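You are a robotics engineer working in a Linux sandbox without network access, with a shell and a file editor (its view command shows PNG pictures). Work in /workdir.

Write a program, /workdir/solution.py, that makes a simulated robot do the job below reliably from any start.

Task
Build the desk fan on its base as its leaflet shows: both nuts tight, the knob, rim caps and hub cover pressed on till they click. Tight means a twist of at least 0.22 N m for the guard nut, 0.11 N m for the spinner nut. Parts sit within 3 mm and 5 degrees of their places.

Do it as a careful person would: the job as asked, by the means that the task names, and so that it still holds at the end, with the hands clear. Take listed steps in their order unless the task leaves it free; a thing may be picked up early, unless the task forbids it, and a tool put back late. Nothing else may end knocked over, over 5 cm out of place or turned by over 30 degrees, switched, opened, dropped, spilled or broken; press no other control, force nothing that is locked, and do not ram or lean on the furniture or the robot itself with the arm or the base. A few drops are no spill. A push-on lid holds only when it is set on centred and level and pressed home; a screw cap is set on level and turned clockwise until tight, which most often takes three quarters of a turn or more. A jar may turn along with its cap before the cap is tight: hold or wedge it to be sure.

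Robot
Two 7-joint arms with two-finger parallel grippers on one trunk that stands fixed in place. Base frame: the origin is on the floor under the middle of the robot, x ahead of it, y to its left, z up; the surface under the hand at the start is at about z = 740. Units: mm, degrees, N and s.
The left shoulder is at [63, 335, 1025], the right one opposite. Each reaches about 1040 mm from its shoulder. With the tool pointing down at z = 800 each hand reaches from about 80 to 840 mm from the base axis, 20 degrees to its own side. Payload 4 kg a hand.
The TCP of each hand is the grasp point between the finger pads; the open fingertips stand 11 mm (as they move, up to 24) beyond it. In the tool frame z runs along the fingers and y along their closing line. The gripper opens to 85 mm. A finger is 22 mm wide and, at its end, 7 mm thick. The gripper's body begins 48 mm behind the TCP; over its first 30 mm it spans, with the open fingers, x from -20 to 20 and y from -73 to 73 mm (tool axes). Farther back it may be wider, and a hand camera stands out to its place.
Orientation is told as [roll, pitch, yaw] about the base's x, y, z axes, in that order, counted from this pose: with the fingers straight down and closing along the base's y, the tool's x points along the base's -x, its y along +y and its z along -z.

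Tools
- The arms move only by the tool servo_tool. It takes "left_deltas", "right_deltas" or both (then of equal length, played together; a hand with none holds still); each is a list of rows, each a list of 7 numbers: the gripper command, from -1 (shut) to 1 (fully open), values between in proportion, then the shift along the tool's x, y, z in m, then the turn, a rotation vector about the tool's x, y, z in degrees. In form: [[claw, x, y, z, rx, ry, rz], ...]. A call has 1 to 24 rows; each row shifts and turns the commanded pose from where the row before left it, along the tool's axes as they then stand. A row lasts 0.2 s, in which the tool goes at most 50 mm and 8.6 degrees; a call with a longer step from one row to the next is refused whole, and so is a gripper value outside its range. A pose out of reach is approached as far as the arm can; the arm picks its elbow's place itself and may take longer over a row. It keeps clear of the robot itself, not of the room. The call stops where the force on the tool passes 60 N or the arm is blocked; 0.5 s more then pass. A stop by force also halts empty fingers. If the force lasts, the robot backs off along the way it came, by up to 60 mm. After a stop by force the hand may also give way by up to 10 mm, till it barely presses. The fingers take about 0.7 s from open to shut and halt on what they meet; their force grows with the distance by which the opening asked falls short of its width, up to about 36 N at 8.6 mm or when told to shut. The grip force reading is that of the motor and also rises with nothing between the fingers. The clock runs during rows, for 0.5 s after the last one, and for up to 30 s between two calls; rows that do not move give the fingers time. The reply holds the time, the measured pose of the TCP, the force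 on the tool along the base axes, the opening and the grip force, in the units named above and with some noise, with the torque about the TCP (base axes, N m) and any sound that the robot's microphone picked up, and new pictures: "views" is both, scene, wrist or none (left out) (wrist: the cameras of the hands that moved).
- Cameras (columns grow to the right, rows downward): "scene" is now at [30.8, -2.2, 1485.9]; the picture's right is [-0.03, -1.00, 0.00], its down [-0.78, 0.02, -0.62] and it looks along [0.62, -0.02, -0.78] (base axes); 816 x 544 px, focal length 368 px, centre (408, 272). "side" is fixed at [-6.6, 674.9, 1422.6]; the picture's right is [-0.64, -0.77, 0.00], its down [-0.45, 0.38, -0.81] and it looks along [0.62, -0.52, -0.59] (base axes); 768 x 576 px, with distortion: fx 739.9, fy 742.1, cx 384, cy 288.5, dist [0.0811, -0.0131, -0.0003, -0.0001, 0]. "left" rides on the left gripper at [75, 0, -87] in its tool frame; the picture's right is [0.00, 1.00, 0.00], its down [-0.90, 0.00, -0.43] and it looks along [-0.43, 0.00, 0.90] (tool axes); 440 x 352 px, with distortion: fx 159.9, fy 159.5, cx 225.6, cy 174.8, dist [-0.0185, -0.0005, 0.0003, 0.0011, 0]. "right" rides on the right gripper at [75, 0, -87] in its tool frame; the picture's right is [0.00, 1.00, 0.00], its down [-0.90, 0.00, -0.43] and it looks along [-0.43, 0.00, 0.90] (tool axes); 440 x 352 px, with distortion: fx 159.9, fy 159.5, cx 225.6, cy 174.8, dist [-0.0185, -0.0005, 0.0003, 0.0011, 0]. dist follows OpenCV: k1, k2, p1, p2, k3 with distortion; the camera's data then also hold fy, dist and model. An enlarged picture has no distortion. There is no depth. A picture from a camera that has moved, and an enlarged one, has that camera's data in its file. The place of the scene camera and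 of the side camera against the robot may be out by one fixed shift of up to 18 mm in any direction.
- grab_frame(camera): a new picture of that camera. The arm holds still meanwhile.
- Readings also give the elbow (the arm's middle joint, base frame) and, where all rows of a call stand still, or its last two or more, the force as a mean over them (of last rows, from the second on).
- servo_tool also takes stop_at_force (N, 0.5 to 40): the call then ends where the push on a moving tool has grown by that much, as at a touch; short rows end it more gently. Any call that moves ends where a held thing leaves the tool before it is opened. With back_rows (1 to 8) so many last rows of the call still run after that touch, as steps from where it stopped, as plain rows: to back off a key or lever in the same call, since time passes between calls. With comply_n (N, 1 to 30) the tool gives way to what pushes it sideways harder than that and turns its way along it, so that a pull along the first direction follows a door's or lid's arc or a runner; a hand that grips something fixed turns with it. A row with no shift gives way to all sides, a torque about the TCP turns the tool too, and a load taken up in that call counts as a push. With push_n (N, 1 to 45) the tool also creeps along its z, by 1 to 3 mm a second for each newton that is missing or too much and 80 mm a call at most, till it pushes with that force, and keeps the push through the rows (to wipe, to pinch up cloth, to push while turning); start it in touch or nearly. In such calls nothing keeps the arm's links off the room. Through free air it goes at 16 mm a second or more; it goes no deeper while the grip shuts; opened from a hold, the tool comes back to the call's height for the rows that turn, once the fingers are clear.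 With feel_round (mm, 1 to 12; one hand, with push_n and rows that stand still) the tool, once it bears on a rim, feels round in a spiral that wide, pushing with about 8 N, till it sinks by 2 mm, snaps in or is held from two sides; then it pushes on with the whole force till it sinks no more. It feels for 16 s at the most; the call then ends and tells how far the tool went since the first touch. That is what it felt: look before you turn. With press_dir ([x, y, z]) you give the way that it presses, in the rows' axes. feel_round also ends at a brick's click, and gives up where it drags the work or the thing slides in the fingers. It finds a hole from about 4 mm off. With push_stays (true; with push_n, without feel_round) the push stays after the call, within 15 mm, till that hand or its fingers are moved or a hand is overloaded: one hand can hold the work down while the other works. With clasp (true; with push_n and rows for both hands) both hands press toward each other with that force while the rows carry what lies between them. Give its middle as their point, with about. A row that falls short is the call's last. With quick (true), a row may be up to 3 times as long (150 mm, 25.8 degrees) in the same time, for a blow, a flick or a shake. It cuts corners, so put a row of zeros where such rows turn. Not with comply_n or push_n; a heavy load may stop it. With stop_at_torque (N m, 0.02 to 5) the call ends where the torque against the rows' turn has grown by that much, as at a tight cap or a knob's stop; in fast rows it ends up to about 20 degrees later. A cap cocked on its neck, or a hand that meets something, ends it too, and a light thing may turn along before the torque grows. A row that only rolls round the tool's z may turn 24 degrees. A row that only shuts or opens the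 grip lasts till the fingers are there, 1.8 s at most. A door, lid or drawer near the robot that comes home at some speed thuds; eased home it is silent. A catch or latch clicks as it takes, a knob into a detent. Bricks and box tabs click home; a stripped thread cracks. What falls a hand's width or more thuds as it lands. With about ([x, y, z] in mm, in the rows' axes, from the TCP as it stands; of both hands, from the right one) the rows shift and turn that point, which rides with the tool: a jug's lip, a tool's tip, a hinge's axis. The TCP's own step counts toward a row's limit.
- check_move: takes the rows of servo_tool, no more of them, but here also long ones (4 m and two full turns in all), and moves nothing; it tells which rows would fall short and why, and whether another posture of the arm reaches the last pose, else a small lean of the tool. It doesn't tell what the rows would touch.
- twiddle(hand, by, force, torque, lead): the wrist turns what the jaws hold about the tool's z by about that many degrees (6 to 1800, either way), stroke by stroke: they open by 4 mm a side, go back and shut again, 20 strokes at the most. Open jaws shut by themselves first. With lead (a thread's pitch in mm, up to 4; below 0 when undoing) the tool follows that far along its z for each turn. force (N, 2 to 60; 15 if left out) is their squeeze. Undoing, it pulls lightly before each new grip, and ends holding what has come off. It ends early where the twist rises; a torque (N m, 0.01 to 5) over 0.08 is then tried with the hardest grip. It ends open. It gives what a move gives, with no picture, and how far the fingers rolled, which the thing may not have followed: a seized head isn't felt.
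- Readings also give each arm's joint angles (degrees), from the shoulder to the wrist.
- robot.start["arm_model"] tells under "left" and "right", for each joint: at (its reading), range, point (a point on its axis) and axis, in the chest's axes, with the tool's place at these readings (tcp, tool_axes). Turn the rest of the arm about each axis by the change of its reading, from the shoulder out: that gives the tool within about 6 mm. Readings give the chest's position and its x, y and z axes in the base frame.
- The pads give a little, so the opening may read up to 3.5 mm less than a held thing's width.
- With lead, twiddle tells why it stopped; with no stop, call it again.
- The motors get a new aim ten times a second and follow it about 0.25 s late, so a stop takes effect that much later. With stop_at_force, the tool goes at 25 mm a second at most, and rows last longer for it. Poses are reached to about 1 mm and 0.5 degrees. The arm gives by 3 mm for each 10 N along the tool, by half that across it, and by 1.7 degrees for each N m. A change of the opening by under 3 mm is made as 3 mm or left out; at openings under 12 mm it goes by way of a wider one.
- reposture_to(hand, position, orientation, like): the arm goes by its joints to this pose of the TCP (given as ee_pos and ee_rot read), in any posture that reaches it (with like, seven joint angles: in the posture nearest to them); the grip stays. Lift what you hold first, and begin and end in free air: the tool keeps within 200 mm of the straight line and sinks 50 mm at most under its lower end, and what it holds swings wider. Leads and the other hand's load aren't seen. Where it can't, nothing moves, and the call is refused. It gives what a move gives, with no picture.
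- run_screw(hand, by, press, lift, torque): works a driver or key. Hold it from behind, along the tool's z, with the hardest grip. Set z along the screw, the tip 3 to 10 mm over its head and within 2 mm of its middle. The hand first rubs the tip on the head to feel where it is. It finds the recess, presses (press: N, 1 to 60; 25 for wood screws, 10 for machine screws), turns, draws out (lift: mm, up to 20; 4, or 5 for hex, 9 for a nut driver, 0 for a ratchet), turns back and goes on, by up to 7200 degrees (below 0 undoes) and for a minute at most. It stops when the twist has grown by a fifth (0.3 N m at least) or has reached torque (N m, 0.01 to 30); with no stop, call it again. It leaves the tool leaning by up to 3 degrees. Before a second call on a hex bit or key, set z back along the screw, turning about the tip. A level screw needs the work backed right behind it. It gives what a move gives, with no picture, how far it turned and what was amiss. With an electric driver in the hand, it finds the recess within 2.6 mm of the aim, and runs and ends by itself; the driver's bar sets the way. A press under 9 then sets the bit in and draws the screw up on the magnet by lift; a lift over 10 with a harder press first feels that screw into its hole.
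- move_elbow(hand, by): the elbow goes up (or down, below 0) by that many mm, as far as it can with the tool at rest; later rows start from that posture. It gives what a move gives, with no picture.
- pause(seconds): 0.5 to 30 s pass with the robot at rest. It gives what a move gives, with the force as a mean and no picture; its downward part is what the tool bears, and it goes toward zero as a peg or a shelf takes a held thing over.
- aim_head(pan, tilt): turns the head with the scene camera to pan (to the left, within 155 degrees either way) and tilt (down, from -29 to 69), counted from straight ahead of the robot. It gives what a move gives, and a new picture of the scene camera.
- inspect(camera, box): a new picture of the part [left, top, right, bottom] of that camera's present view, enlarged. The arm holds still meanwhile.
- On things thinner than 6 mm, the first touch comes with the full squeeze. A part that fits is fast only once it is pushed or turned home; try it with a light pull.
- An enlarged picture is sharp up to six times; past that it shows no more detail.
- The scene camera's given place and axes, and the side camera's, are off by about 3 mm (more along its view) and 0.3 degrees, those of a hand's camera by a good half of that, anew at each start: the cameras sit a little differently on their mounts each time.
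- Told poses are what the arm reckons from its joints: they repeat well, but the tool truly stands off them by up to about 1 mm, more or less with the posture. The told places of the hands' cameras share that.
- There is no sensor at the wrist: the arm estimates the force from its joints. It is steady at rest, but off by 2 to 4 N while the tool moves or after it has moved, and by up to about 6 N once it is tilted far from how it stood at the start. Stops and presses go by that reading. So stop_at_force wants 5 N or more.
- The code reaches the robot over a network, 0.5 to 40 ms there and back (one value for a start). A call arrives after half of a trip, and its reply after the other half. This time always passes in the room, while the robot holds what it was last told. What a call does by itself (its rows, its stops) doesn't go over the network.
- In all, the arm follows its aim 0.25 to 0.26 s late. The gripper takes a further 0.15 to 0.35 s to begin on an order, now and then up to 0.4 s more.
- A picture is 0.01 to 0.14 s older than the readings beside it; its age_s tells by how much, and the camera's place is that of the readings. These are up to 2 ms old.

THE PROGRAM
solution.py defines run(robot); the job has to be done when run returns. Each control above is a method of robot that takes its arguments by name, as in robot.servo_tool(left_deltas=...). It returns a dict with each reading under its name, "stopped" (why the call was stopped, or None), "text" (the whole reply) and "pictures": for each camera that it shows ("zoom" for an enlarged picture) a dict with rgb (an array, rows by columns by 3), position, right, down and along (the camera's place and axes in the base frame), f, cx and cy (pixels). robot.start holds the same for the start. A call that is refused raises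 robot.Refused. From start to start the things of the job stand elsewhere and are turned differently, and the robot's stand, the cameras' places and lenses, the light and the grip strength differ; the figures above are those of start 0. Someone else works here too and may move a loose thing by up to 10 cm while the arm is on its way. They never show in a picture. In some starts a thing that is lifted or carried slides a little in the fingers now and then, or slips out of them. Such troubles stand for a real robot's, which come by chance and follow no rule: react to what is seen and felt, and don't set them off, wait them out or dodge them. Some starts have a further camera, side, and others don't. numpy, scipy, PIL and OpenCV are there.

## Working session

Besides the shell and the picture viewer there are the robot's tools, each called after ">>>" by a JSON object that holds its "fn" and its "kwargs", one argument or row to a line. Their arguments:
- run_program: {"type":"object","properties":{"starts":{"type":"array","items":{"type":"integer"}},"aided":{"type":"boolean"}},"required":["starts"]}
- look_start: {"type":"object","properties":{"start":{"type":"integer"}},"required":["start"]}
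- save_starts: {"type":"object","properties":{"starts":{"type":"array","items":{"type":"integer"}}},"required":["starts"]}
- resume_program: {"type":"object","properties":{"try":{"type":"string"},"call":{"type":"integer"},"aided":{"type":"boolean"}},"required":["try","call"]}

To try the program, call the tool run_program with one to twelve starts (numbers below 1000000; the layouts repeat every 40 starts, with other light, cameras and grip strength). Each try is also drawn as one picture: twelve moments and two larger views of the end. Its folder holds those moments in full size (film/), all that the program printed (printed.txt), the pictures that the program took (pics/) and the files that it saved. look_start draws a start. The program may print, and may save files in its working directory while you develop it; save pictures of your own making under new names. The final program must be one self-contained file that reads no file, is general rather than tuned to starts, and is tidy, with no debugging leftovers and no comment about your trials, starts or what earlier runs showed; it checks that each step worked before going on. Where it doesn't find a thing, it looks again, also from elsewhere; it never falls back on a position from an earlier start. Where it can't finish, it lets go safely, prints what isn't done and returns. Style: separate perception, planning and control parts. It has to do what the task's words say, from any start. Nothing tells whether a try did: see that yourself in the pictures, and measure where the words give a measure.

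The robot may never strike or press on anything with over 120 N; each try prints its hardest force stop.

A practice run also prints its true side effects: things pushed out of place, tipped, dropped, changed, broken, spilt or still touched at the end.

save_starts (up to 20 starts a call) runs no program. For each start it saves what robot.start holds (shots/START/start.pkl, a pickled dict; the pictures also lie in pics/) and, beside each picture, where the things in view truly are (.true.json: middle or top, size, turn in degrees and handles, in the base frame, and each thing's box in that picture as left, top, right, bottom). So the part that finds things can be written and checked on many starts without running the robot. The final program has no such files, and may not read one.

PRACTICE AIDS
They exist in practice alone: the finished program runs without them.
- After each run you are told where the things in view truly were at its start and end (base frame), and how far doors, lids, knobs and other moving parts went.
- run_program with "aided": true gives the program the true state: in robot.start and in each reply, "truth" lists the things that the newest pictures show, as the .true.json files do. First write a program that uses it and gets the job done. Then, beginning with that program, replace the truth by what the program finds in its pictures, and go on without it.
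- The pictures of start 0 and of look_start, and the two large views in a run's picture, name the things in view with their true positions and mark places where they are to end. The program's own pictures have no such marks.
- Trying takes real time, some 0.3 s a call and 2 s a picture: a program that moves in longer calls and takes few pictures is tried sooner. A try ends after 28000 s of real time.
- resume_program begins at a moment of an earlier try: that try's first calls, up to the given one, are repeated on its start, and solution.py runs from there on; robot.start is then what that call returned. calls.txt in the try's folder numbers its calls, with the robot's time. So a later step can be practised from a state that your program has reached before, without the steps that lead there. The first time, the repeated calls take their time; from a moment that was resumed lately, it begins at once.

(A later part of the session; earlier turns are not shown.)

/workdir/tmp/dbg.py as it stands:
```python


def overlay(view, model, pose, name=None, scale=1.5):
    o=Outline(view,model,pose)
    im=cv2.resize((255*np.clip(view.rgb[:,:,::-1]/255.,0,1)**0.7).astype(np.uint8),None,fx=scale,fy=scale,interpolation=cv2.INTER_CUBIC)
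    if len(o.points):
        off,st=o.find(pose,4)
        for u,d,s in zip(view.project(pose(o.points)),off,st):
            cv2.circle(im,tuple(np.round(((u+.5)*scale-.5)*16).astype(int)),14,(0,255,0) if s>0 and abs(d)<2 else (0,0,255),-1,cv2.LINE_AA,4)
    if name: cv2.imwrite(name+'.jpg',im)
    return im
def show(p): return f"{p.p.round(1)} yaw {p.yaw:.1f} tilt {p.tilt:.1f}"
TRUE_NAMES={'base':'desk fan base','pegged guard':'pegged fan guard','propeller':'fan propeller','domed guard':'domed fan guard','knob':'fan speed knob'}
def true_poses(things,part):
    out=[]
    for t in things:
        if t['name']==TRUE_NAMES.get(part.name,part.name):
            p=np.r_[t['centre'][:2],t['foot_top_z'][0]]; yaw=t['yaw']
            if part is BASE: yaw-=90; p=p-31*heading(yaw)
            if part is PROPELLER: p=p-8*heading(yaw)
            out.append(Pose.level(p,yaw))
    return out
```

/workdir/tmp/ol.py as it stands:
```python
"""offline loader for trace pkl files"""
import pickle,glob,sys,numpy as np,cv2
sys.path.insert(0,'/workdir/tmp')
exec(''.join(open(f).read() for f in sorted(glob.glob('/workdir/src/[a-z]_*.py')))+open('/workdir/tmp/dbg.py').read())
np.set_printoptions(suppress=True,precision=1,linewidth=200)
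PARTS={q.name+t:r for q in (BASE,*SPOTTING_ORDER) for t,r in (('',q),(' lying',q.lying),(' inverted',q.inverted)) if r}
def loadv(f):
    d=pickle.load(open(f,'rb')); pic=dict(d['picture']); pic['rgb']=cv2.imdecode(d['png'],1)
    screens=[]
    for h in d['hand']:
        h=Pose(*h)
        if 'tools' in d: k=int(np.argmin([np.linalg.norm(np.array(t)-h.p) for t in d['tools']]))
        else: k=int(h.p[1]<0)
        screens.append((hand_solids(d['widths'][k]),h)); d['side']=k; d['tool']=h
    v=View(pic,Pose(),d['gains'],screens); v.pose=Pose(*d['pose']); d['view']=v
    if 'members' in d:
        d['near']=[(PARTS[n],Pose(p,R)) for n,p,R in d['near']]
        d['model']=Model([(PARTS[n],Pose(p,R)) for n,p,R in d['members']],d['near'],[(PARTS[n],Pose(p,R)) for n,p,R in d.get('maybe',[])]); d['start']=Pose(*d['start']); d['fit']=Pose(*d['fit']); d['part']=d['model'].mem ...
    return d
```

```bash
cd /workdir; ls; ls src bak | head -80; cat mk.sh; wc -l src/*.py
```

```text
__pycache__
bak
mk.sh
pics
runs
shots
solution.py
src
start0
tmp
tr.sh
bak:
solution_050.py
solution_062.py
src_01
src_025
src_030
src_031
src_035
src_043
src_044
src_046
src_053
src_055
src_058
src_060
src_061

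src:
a_head.py
b_solids.py
c_parts.py
d_fit.py
e_survey.py
f_measure.py
g_plan.py
h_control.py
z_job.py
#!/bin/bash
# mk.sh [extra files]: concatenates the sources into solution.py; with extra files also the debug helpers
cd /workdir; if [ -n "$1" ]; then cat src/[a-z]_*.py tmp/dbg.py "$@" > solution.py; else cat src/[a-z]_*.py > solution.py; fi
python3 -m py_compile solution.py
    92 src/a_head.py
   139 src/b_solids.py
   157 src/c_parts.py
   205 src/d_fit.py
   235 src/e_survey.py
   197 src/f_measure.py
   450 src/g_plan.py
   316 src/h_control.py
   601 src/z_job.py
  2392 total
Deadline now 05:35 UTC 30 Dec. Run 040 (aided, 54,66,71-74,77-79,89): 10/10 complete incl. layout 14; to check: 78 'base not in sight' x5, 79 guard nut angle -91
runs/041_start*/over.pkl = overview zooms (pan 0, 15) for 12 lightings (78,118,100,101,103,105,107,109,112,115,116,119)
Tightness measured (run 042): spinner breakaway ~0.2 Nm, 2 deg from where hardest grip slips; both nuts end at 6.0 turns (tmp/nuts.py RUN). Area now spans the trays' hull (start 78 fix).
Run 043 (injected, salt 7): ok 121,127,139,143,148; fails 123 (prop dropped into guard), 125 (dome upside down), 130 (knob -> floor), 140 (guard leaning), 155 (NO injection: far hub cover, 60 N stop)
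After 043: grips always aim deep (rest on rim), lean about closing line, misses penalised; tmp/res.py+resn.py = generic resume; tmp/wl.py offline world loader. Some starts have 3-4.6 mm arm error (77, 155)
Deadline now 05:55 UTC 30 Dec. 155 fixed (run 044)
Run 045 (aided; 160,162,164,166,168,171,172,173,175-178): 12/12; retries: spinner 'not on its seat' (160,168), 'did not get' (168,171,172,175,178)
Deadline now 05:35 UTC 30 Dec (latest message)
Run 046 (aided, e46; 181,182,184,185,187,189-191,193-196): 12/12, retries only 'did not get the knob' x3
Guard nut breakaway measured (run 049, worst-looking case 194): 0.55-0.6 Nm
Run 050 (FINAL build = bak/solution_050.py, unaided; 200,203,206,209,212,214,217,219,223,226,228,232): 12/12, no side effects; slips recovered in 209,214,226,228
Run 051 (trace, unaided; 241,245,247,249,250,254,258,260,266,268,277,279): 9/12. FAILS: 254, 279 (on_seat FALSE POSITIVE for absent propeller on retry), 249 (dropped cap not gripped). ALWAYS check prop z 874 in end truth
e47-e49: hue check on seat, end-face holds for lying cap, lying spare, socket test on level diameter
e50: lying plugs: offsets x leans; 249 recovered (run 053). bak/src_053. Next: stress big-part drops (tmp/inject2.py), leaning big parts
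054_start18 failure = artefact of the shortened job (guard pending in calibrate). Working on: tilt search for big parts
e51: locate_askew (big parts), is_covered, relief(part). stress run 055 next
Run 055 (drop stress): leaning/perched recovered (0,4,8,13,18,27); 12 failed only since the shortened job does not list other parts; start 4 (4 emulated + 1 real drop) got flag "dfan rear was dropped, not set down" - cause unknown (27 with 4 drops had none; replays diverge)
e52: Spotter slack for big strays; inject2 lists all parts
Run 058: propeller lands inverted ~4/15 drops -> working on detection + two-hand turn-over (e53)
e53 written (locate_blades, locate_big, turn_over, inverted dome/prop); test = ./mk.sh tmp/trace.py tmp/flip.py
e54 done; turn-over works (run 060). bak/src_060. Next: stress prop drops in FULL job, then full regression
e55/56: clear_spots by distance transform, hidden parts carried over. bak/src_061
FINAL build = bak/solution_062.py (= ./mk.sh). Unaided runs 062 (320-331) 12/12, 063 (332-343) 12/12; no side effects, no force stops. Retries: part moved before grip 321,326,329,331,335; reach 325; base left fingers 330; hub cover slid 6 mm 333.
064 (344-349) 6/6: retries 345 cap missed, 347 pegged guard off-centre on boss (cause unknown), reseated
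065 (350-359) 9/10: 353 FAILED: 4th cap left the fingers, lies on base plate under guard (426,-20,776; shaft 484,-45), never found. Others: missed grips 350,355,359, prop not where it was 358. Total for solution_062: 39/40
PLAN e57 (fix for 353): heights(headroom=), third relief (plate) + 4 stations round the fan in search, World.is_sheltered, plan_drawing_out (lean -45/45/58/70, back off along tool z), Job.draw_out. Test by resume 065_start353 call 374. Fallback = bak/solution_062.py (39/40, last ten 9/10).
```

```bash
cd /workdir; cp -r src bak/src_066 2>/dev/null; diff -ru bak/src_061 src; cat tmp/under.py
```

```text
diff -ru bak/src_061/e_survey.py src/e_survey.py
--- bak/src_061/e_survey.py	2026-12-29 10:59:36.067371328 +0000
+++ src/e_survey.py	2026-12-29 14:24:07.089728968 +0000
@@ -213,7 +213,7 @@
         sights = unit(np.r_[[top], top + _ring(1, 1)[0] * min(0.6 * part.radius, 12)] - eye)
         depths, _ = first_hit(eye, sights, [(p.cover, at) for p, at in known] + self.view.screens)
         _, tones = first_hit(eye, sights, [(p.solids, at) for p, at in known])
-        clear_for = np.linalg.norm(top - eye) if point[2] > RIM_Z else np.inf
+        clear_for = np.linalg.norm(top - eye) if self.relief.any() else np.inf
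         mistaken = tones[0] == part.tone or (tones == part.tone).mean() > 0.3
         return depths[0] >= clear_for and not mistaken
 
diff -ru bak/src_061/g_plan.py src/g_plan.py
--- bak/src_061/g_plan.py	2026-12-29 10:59:36.067331728 +0000
+++ src/g_plan.py	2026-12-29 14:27:09.861529204 +0000
@@ -6,6 +6,8 @@
 
 REST_Z, TRAVEL_Z, HOVER_Z = 1090.0, 985.0, 840.0
 MEETING_POINT = np.array([480.0, 0.0, REST_Z])   # where one hand gives a part to the other
+STAND_OFF = Pose(-UP * 110)                      # in the tool frame, from a grip under the guard
+HEADROOM = 60.0                                  # the guard hangs higher than this over the table
 FINGER_ROOM = 11.0
 FLATTEST_LEAN = 70.0
 CRAMPED = 300.0                                  # the wrist keeps this far from the shoulder
@@ -73,6 +75,11 @@
     def loose_ones(self, part):
         return [thing for thing in self.loose if thing.part.upright is part]
 
+    def missed(self, tool):
+        """How often a grip like this one did not get its part."""
+        return sum(np.linalg.norm(tool.p - miss.p) < 40 and tool.R[:, 0] @ miss.R[:, 0] > 0.95
+                   for miss in self.misses)
+
     def stands_level(self, thing):
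         part, pose = thing.part, thing.pose
         return not (part.fallen or pose.tilt > 3 or pose.p[2] > RIM_Z
@@ -83,16 +90,23 @@
         part, pose = thing.part, thing.pose
         return bool(part.socket) and pose.tilt < 3 and self.table.on_edge(part, pose.p)
 
+    def is_sheltered(self, thing):
+        """Whether a small part lies under the guard, where no hand gets at it from above."""
+        off = thing.pose.p - self.fan.p
+        return (any(part is REAR_GUARD for part, _ in self.built) and not thing.part.is_big
+                and off[2] < HEADROOM and np.linalg.norm(off[:2]) < 85 + thing.part.radius)
+
     def seat(self, step, height):
         """The pose of a step's part, at this height over the table."""
         host = self.fan @ next(local for part, local in self.built if part is step.host)
         return Pose.level(np.r_[host(step.at)[:2], TABLE_Z + height], host.yaw + bearing(step.at))
 
-    def heights(self, points, parts):
-        """The top of whatever stands on the table at these points."""
+    def heights(self, points, parts, headroom=np.inf):
+        """The top of whatever stands at these points, unless it hangs that far over them."""
         heights = self.table.height(points)
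         for part, pose in parts:
             near = np.linalg.norm(points[:, :2] - pose.p[:2], axis=1) < part.radius + 5
+            near &= pose.p[2] - points[:, 2] < headroom
             if near.any():
                 eye = pose.p + 1e5 * UP
                 rays = unit(points[near] - eye)
@@ -100,13 +114,13 @@
                 heights[near] = np.maximum(heights[near], tops)
         return heights
 
-    def height_map(self):
+    def height_map(self, headroom=np.inf):
         points = plan_points(TABLE_Z)
-        return self.heights(points.reshape(-1, 3), self.parts()).reshape(points.shape[:2])
+        return self.heights(points.reshape(-1, 3), self.parts(), headroom).reshape(points.shape[:2])
 
-    def relief(self, part):
+    def relief(self, part, headroom=np.inf):
         """The heights at which a part would lie on the known ones, by cell of the plan."""
-        heights = ndimage.grey_opening(self.height_map(), 5)
+        heights = ndimage.grey_opening(self.height_map(headroom), 5)
         heights = np.where((RIM_Z < heights) & (heights < CLUTTER_Z), heights, 0)
         return ndimage.grey_dilation(heights, int(1.4 * part.radius / CELL) if part.is_big else 1)
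 
@@ -127,13 +141,13 @@
                      for x0, x1, y0, y1, z in sheets])
 
 
-def crowding(world, parts, tools, width):
+def crowding(world, parts, tools, width, headroom=np.inf):
     """For each tool pose, a cost that grows as the hand comes near other things."""
     costs = np.zeros(len(tools))
     for margin, weight in ((0, CROWDED), (3, 4), (9, 1)):
         hull = hand_hull(width, margin)
         points = np.array([tool(hull) for tool in tools])
-        hits = (world.heights(points.reshape(-1, 3), parts).reshape(points.shape[:3])
+        hits = (world.heights(points.reshape(-1, 3), parts, headroom).reshape(points.shape[:3])
                 > points[..., 2])
         costs += weight * (hits.any(2) + 2 * hits.mean(2)).sum(1)
     return costs
@@ -165,6 +179,11 @@
         nearness = np.linalg.norm(tool([0, 0, -self.hand]) - self.shoulder)
         return self.shortfall(tool) + max(CRAMPED - nearness, 0)
 
+    def intrusion(self, tool):
+        """How far the wrist comes too near to the trunk, or across to the other arm's side."""
+        x, y, _ = tool([0, 0, -self.hand])
+        return max(180 - x, 0) + max(-y * np.sign(self.shoulder[1]) - 100, 0)
+
     def drawn_in(self, tool):
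         return tool.shifted(-self.outward(tool.p) * self.shortfall(tool))
 
@@ -226,12 +245,10 @@
         sag = 3 * abs(tool.R[:, 0] @ pose.R[:, 0]) * (part is BASE)
         regrip = part is part.upright.lying and (hold is not holds[0] or offset < 5)
         slight = max(abs(offset) - 6, 0) + 10 * max(higher - part.spare, 0) + 10 * astride
-        missed = sum(np.linalg.norm(tool.p - miss.p) < 40 and tool.R[:, 0] @ miss.R[:, 0] > 0.95
-                     for miss in world.misses)
         raised.append(tool.shifted(onto_rim))
         tools.append(raised[-1] if astride else tool)
         costs.append(reach.strain(tool) + 3 * askew + 40 * (1 + tool.R[2, 2]) + sag + slight
-                     + 6 * regrip + 12 * missed)
+                     + 6 * regrip + 12 * world.missed(tool))
     others = [(other, at) for other, at in world.parts(but=thing)
               if other is not BASE or part is not BASE]
     costs += (0.25 * crowding(world, others, tools, part.width)
@@ -256,6 +273,24 @@
     return min(grips, key=lambda grip: grip[1])[0]
 
 
+def plan_drawing_out(world, reach, thing):
+    """A far-leant tool pose that reaches in under the guard for a thing, and its cost."""
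+    part, pose = thing.part, thing.pose
+    span, tools, costs = 2 * part.radius, [], []
+    for yaw, lean in itertools.product(range(0, 360, 10), (-45, 45, 58, FLATTEST_LEAN)):
+        tips = (pose.p - heading(yaw) * 8 * np.sign(lean)
+                + UP * (11 * abs(np.sin(np.radians(lean))) + 2))
+        tool = tool_pose(tips, yaw, lean) @ Pose(-UP * fingertip(span))
+        askew = abs(np.sin(np.radians(2 * (yaw - pose.yaw)))) if part.period else 0.0
+        tools.append(tool)
+        costs.append(reach.strain(tool @ STAND_OFF) + 5 * reach.intrusion(tool @ STAND_OFF)
+                     + reach.strain(tool) + 3 * askew + 12 * world.missed(tool))
+    others = world.parts(but=thing)
+    costs += (crowding(world, others, tools, span, headroom=3)
+              + crowding(world, others, [tool @ STAND_OFF for tool in tools], span))
+    return tools[costs.argmin()], costs.min()
+
+
 def expected_grasp(tool, thing):
     """A thing's pose in the tool's frame, once the pads have centred and squared it."""
     part, grasp = thing.part, tool.inverse() @ thing.pose
diff -ru bak/src_061/z_job.py src/z_job.py
--- bak/src_061/z_job.py	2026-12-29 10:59:36.067354058 +0000
+++ src/z_job.py	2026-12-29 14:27:09.861973584 +0000
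@@ -90,11 +90,11 @@
         self.spot_loose(view)
 
     def look_for(self, arm, part):
-        """One more of a part in the view of a hand's camera: on the table, or on other things."""
+        """One more of a part in a hand's view: on the table, on things, or under the guard."""
         world, view = self.world, arm.camera.look()
         others = [thing.pose.p for thing in world.loose_ones(part)]
         known, slack = ([], 4) if part.is_big else (self.known(), 0)
-        for relief in (None, world.relief(part)):
+        for relief in (None, world.relief(part), world.relief(part, HEADROOM)):
             for spot in Spotter(view, world.table, relief, slack).spot(part, known, 3, others):
                 close = arm.camera.look(part.bounds(spot, 22))
                 stance, pose, support = locate_loose(close, part, spot, world.parts())
@@ -104,12 +104,15 @@
 
     def search(self, part):
         """Looks for one more of a part with the hands' cameras: round the fan, then all over."""
-        tour = [(self.world.fan.p, roll) for roll in (0, 110, -110)]
-        for station, roll in tour + [(np.r_[spot, TABLE_Z], 0) for spot in SEARCH_STATIONS]:
+        fan = self.world.fan
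+        tour = [*((fan.p, roll, None) for roll in (0, 110, -110)),
+                *((fan(heading(a) * 140), 0, fan.yaw + a + 180) for a in range(0, 360, 90)),
+                *((np.r_[spot, TABLE_Z], 0, None) for spot in SEARCH_STATIONS)]
+        for station, roll, yaw in tour:
             arm = self.nearest_arm(station)
             self.other(arm).park()
             arm.set_opening(85)
-            arm.travel(arm.reach.over(station, TRAVEL_Z + 30, roll))
+            arm.travel(arm.reach.over(station, TRAVEL_Z + 30, roll, yaw))
             thing = self.look_for(arm, part)
             if thing:
                 return self.world.loose.append(thing)
@@ -206,11 +209,9 @@
 
     # ---- Taking a part
 
-    def look_down(self, arm, thing, grip, height):
-        """Hovers over a grip and measures the thing there, and the stance that it has."""
+    def measure(self, arm, thing):
+        """Measures a thing from where the hand is, and the stance that it has."""
         part = thing.part
-        arm.set_opening(part.width + FINGER_ROOM)
-        arm.travel(arm.reach.above(grip, height))
         view = arm.camera.look(part.bounds(thing.pose, 22))
         if part is BASE:
             pose, support = locate(view, Model.of(part), thing.pose, 18, turns_of(part, 4))
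@@ -221,6 +222,11 @@
             raise Trouble(f"the {part.name} is not where it was")
         thing.part, thing.pose = part, pose
 
+    def look_down(self, arm, thing, grip, height):
+        arm.set_opening(thing.part.width + FINGER_ROOM)
+        arm.travel(arm.reach.above(grip, height))
+        self.measure(arm, thing)
+
     def line_up(self, arm, thing, offset):
         """Brings the open hand over a thing, and gives the tool pose that takes it."""
         self.look_down(arm, thing, plan_grip(self.world, arm.reach, thing, offset), TRAVEL_Z)
@@ -262,6 +268,29 @@
         arm.move(arm.aim.shifted(UP * 45), GENTLY)
         return thing
 
+    def draw_out(self, thing):
+        """Takes a part from under the guard with a leant hand, and sets it down in the clear."""
+        world, planned_for = self.world, thing.pose.p
+        arm, grip, _ = min(((arm, *plan_drawing_out(world, arm.reach, thing)) for arm in self.arms),
+                           key=lambda plan: plan[2])
+        world.misses.append(grip)                # should this fail, another way in is tried next
+        self.other(arm).park()
+        arm.set_opening(2 * thing.part.radius + FINGER_ROOM)
+        arm.travel(grip @ STAND_OFF)
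+        self.measure(arm, thing)
+        grip = grip.shifted(thing.pose.p - planned_for)
+        arm.move(grip @ STAND_OFF)
+        arm.lower(grip, (TOUCH, TOUCH + 3), grip.p[2] + 1.5)
+        arm.grip(0)
+        grasp = expected_grasp(arm.pose, thing)
+        arm.play(arm.rows_to(grip @ STAND_OFF, GENTLY))    # a lost part stops this half way out
+        arm.move(grip @ STAND_OFF, GENTLY)
+        if not arm.is_gripping:
+            raise Trouble(f"the fingers did not get the {thing.part.name} from under the guard")
+        arm.held, arm.grasp = thing.part, grasp
+        world.loose.remove(thing)
+        return self.set_down(arm)
+
     def bear_on(self, helper, tool, force):
         """One hand holds something down with its shut fingers."""
         helper.set_opening(0)
@@ -297,6 +326,8 @@
 
         One that has fallen over or may lie askew is first stood level.
         """
+        if self.world.is_sheltered(thing):
+            thing = self.draw_out(thing)
         world, arm = self.world, self.nearest_arm(thing.pose.p)
         for _ in range(6):
             helper = self.other(arm)

# ---- resumed test: parts under the guard (development only)
_wrap_method(Job, 'draw_out'); _wrap_method(Job, 'search')
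_wrap_method(Job, 'look_for', lambda s, r, arm, part: _log('   look_for', arm.side, arm.pose.p, r and (_nm(r.part), show(r.pose))))
def resumed_job(robot, fan, done):
    st = pickle.load(open('/workdir/shots/33/start.pkl', 'rb'))
    start = dict(st); start.update({k: v for k, v in robot.start.items() if k != 'pictures'})
    start['pictures'] = {c: robot.grab_frame(camera=c)['pictures'][c] for c in ('left', 'right', 'scene')}
    class R:
        def __getattr__(s, k): return start if k == 'start' else getattr(robot, k)
    job = Job(R()); w = job.world; _T['link'] = job.link
    for arm in job.arms: arm.set_opening(arm.opening)
    w.fan = fan
    for step in LEAFLET[:done]: w.built.append((step.part, w.fan.inverse() @ w.seat(step, step.home)))
    job.steps = job.steps[done:]
    view = job.overview(); close = job.head.look(w.fan_bounds(25))
    seen, s = locate(close, job.fan_model(), fan, 25); _log('head', show(seen), s)
    job.head.mount = job.head.mount.shifted((fan.p - seen.p) @ close.told.R)
    view = job.head.view(view.picture); w.table = Table(view); job.surveyed = True
    for arm in job.arms: job.balance_colours(arm)
    job.spot_loose(view)
    return job
def place_under(job, thing, local, yaw, lying):
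    """carry a cap under the guard with the planned leant pose"""
    w = job.world; goal = Thing(thing.part.upright, w.fan @ Pose.level(local, 0))
    arm, grip, _ = min(((a, *plan_drawing_out(w, a.reach, goal)) for a in job.arms), key=lambda p: p[2])
    job.other(arm).park(); job.take(arm, thing); w.loose.remove(thing); arm.rise(step=GENTLY)
    arm.travel(grip.shifted(UP * 3) @ STAND_OFF); arm.lower(grip.shifted(UP * 1) @ Pose(-UP * 9), (7, 10), grip.p[2] + 8); arm.let_go(thing.part)
    arm.move(grip.shifted(UP * 3) @ STAND_OFF, GENTLY); arm.park()
def run(robot):
    job = resumed_job(robot, Pose.level((484, -45, 740), 180), 9); w = job.world
    def recover(again):
        thing = job.loose_part(RIM_CAP, True)
        print(f'found {_nm(thing.part)} at {w.fan.inverse()(thing.pose.p).round()} sheltered {w.is_sheltered(thing)}')
        arm = job.fetch(thing, job.steps[0]); return job.set_down(arm)
    try:
        thing = job.persist(recover); print('RECOVERED')
        for local in PLACES:
            place_under(job, thing, local, 0, True); job.survey()
            thing = job.persist(recover); print('RECOVERED')
        while job.steps:
            job.persist(lambda again: job.fit(job.steps[0], again)); job.steps.pop(0)
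        job.free_hands()
    except Exception: _log(traceback.format_exc()); print('FAILED')
PLACES = []
```

```bash
cd /workdir; sed -i 's/^PLACES = .*/PLACES = [(40,45,28.2), (-40,-40,28.2), (30,-75,0), (20,50,28.2)]/' tmp/under.py; ./mk.sh tmp/trace.py tmp/under.py; cat tmp/u1.py | head -40
```

```text
exec(open('/workdir/tmp/ol.py').read())
import json,time
from PIL import Image
def pic(f):
    d=json.load(open(f+'.json')); d['rgb']=np.array(Image.open(f+'.png').convert('RGB')); return d
R='/workdir/runs/065_start353/pics/'
st=pickle.load(open('/workdir/shots/33/start.pkl','rb'))
reaches=[Reach(st['arm_model'][s],np.array(st['chest position'])) for s in('left','right')]
def world_at(p,yaw,n=9):
    w=World(); w.fan=Pose.level((*p,740),yaw); w.table=TABLE
    for step in LEAFLET[:n]: w.built.append((step.part,w.fan.inverse()@w.seat(step,step.home)))
    return w
p=pic(R+'424_zoom'); v=View(p,Pose(),np.ones(3)); g=colour_gains(v,plan_points(TABLE_Z)[70:290:4,70:-70:4].reshape(-1,3)); TABLE=Table(View(p,Pose(),g))
if __name__=='__main__':
    for fan,yaw in (((484,-45),180),((520,10),0),((376,4),180)):
        w=world_at(fan,yaw)
        for local in ((58,-25,28.2),(45,0,28.2),(75,0,28.2),(40,45,28.2),(-48,10,28.2),(-40,-40,28.2),(0,72,0),(30,-75,0),(-78,0,0)):
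            for part in (RIM_CAP.lying,HUB_COVER):
                if part is HUB_COVER and np.hypot(*local[:2])<56: continue
                t=Thing(part,w.fan@Pose.level(local,35)); t0=time.time()
                res=[plan_drawing_out(w,r,t) for r in reaches]; k=int(np.argmin([c for _,c in res])); tool,c=res[k]
                pts=tool(hand_hull(2*part.radius,0)); hits=(w.heights(pts.reshape(-1,3),w.parts(),3).reshape(pts.shape[:2])>pts[...,2]).sum(1)
                print(fan[0],local[:2],part.name[:3],{k:int(h) for k,h in enumerate(hits) if h},'LR'[k],f'cost {c:.0f} wrist at {bearing(-tool.R[:,2]):.0f} lean {180-tool.tilt:.0f} cam {"up" if tool.R[2,0]>0 else "down"}')
```

>>> {"fn": "resume_program", "kwargs": {
  "try": "065_start353",
  "call": 373,
  "aided": true
}}

```text
start 353: the program ran to its end; ended at 1903 s after 548 calls; force stops 0; side effects: none; picture: runs/067_start353/film.png
truly, at the start (base frame, mm): desk fan base middle [683.0, -25.0, 818.0], turned -90.0 degrees; pegged fan guard middle [729.0, 174.0, 770.0], turned -92.0 degrees; fan propeller middle [642.0, -221.0, 757.0], turned -87.0 degrees; domed fan guard middle [748.0, -365.0, 767.0], turned -87.0 degrees; guard nut middle [789.0, 312.0, 750.0], turned -92.0 degrees; spinner nut middle [719.0, 314.0, 751.0], turned -92.0 degrees; rim cap middle [600.0, 264.0, 751.0], turned -92.0 degrees; rim cap middle [598.0, 214.0, 751.0], turned -92.0 degrees; rim cap middle [596.0, 164.0, 751.0], turned -92.0 degrees; rim cap middle [594.0, 114.0, 751.0], turned -92.0 degrees; hub cover middle [808.0, -240.0, 752.0], turned 171.0 degrees; fan speed knob middle [597.0, 437.0, 748.0], turned -123.0 degrees; fan nuts tray middle [700.0, 215.0, 745.0], turned -92.0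 degrees
truly, at the end (base frame, mm): desk fan base middle [453.0, -45.0, 818.0], turned -90.0 degrees; pegged fan guard middle [484.0, -45.0, 866.0], turned -90.0 degrees; fan propeller middle [486.0, -53.0, 874.0], turned -72.0 degrees; domed fan guard middle [484.0, -45.0, 899.0], turned 0.0 degrees; guard nut middle [484.0, -45.0, 851.0], turned -143.0 degrees; spinner nut middle [484.0, -45.0, 895.0], turned -135.0 degrees; rim cap middle [420.0, 18.0, 890.0], turned 39.0 degrees; rim cap middle [547.0, 19.0, 890.0], turned -37.0 degrees; rim cap middle [548.0, -109.0, 890.0], turned -117.0 degrees; rim cap middle [421.0, -109.0, 890.0], turned 157.0 degrees; hub cover middle [484.0, -45.0, 919.0], turned 54.0 degrees; fan speed knob middle [379.0, -45.0, 776.0], turned 178.0 degrees; stock card middle [190.0, -667.0, 851.0], turned -176.0 degrees
found rim cap lying at [ 58. -25.  28.] sheltered True
RECOVERED
found rim cap lying at [46. 52. 28.] sheltered True
RECOVERED
found rim cap lying at [-45. -47.  28.] sheltered True
RECOVERED
found rim cap at [  33. -107.   -0.] sheltered False
RECOVERED
found rim cap at [ 59. 179.  -0.] sheltered False
RECOVERED
Trouble: the right arm was stopped: stopped in row 6 (right hand): the held thing left the tool; the commanded
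Trouble: the hub cover is not seen in the fingers.
Trouble: the hub cover is not seen in the fingers.
Trouble: the hub cover is not seen in the fingers.
```

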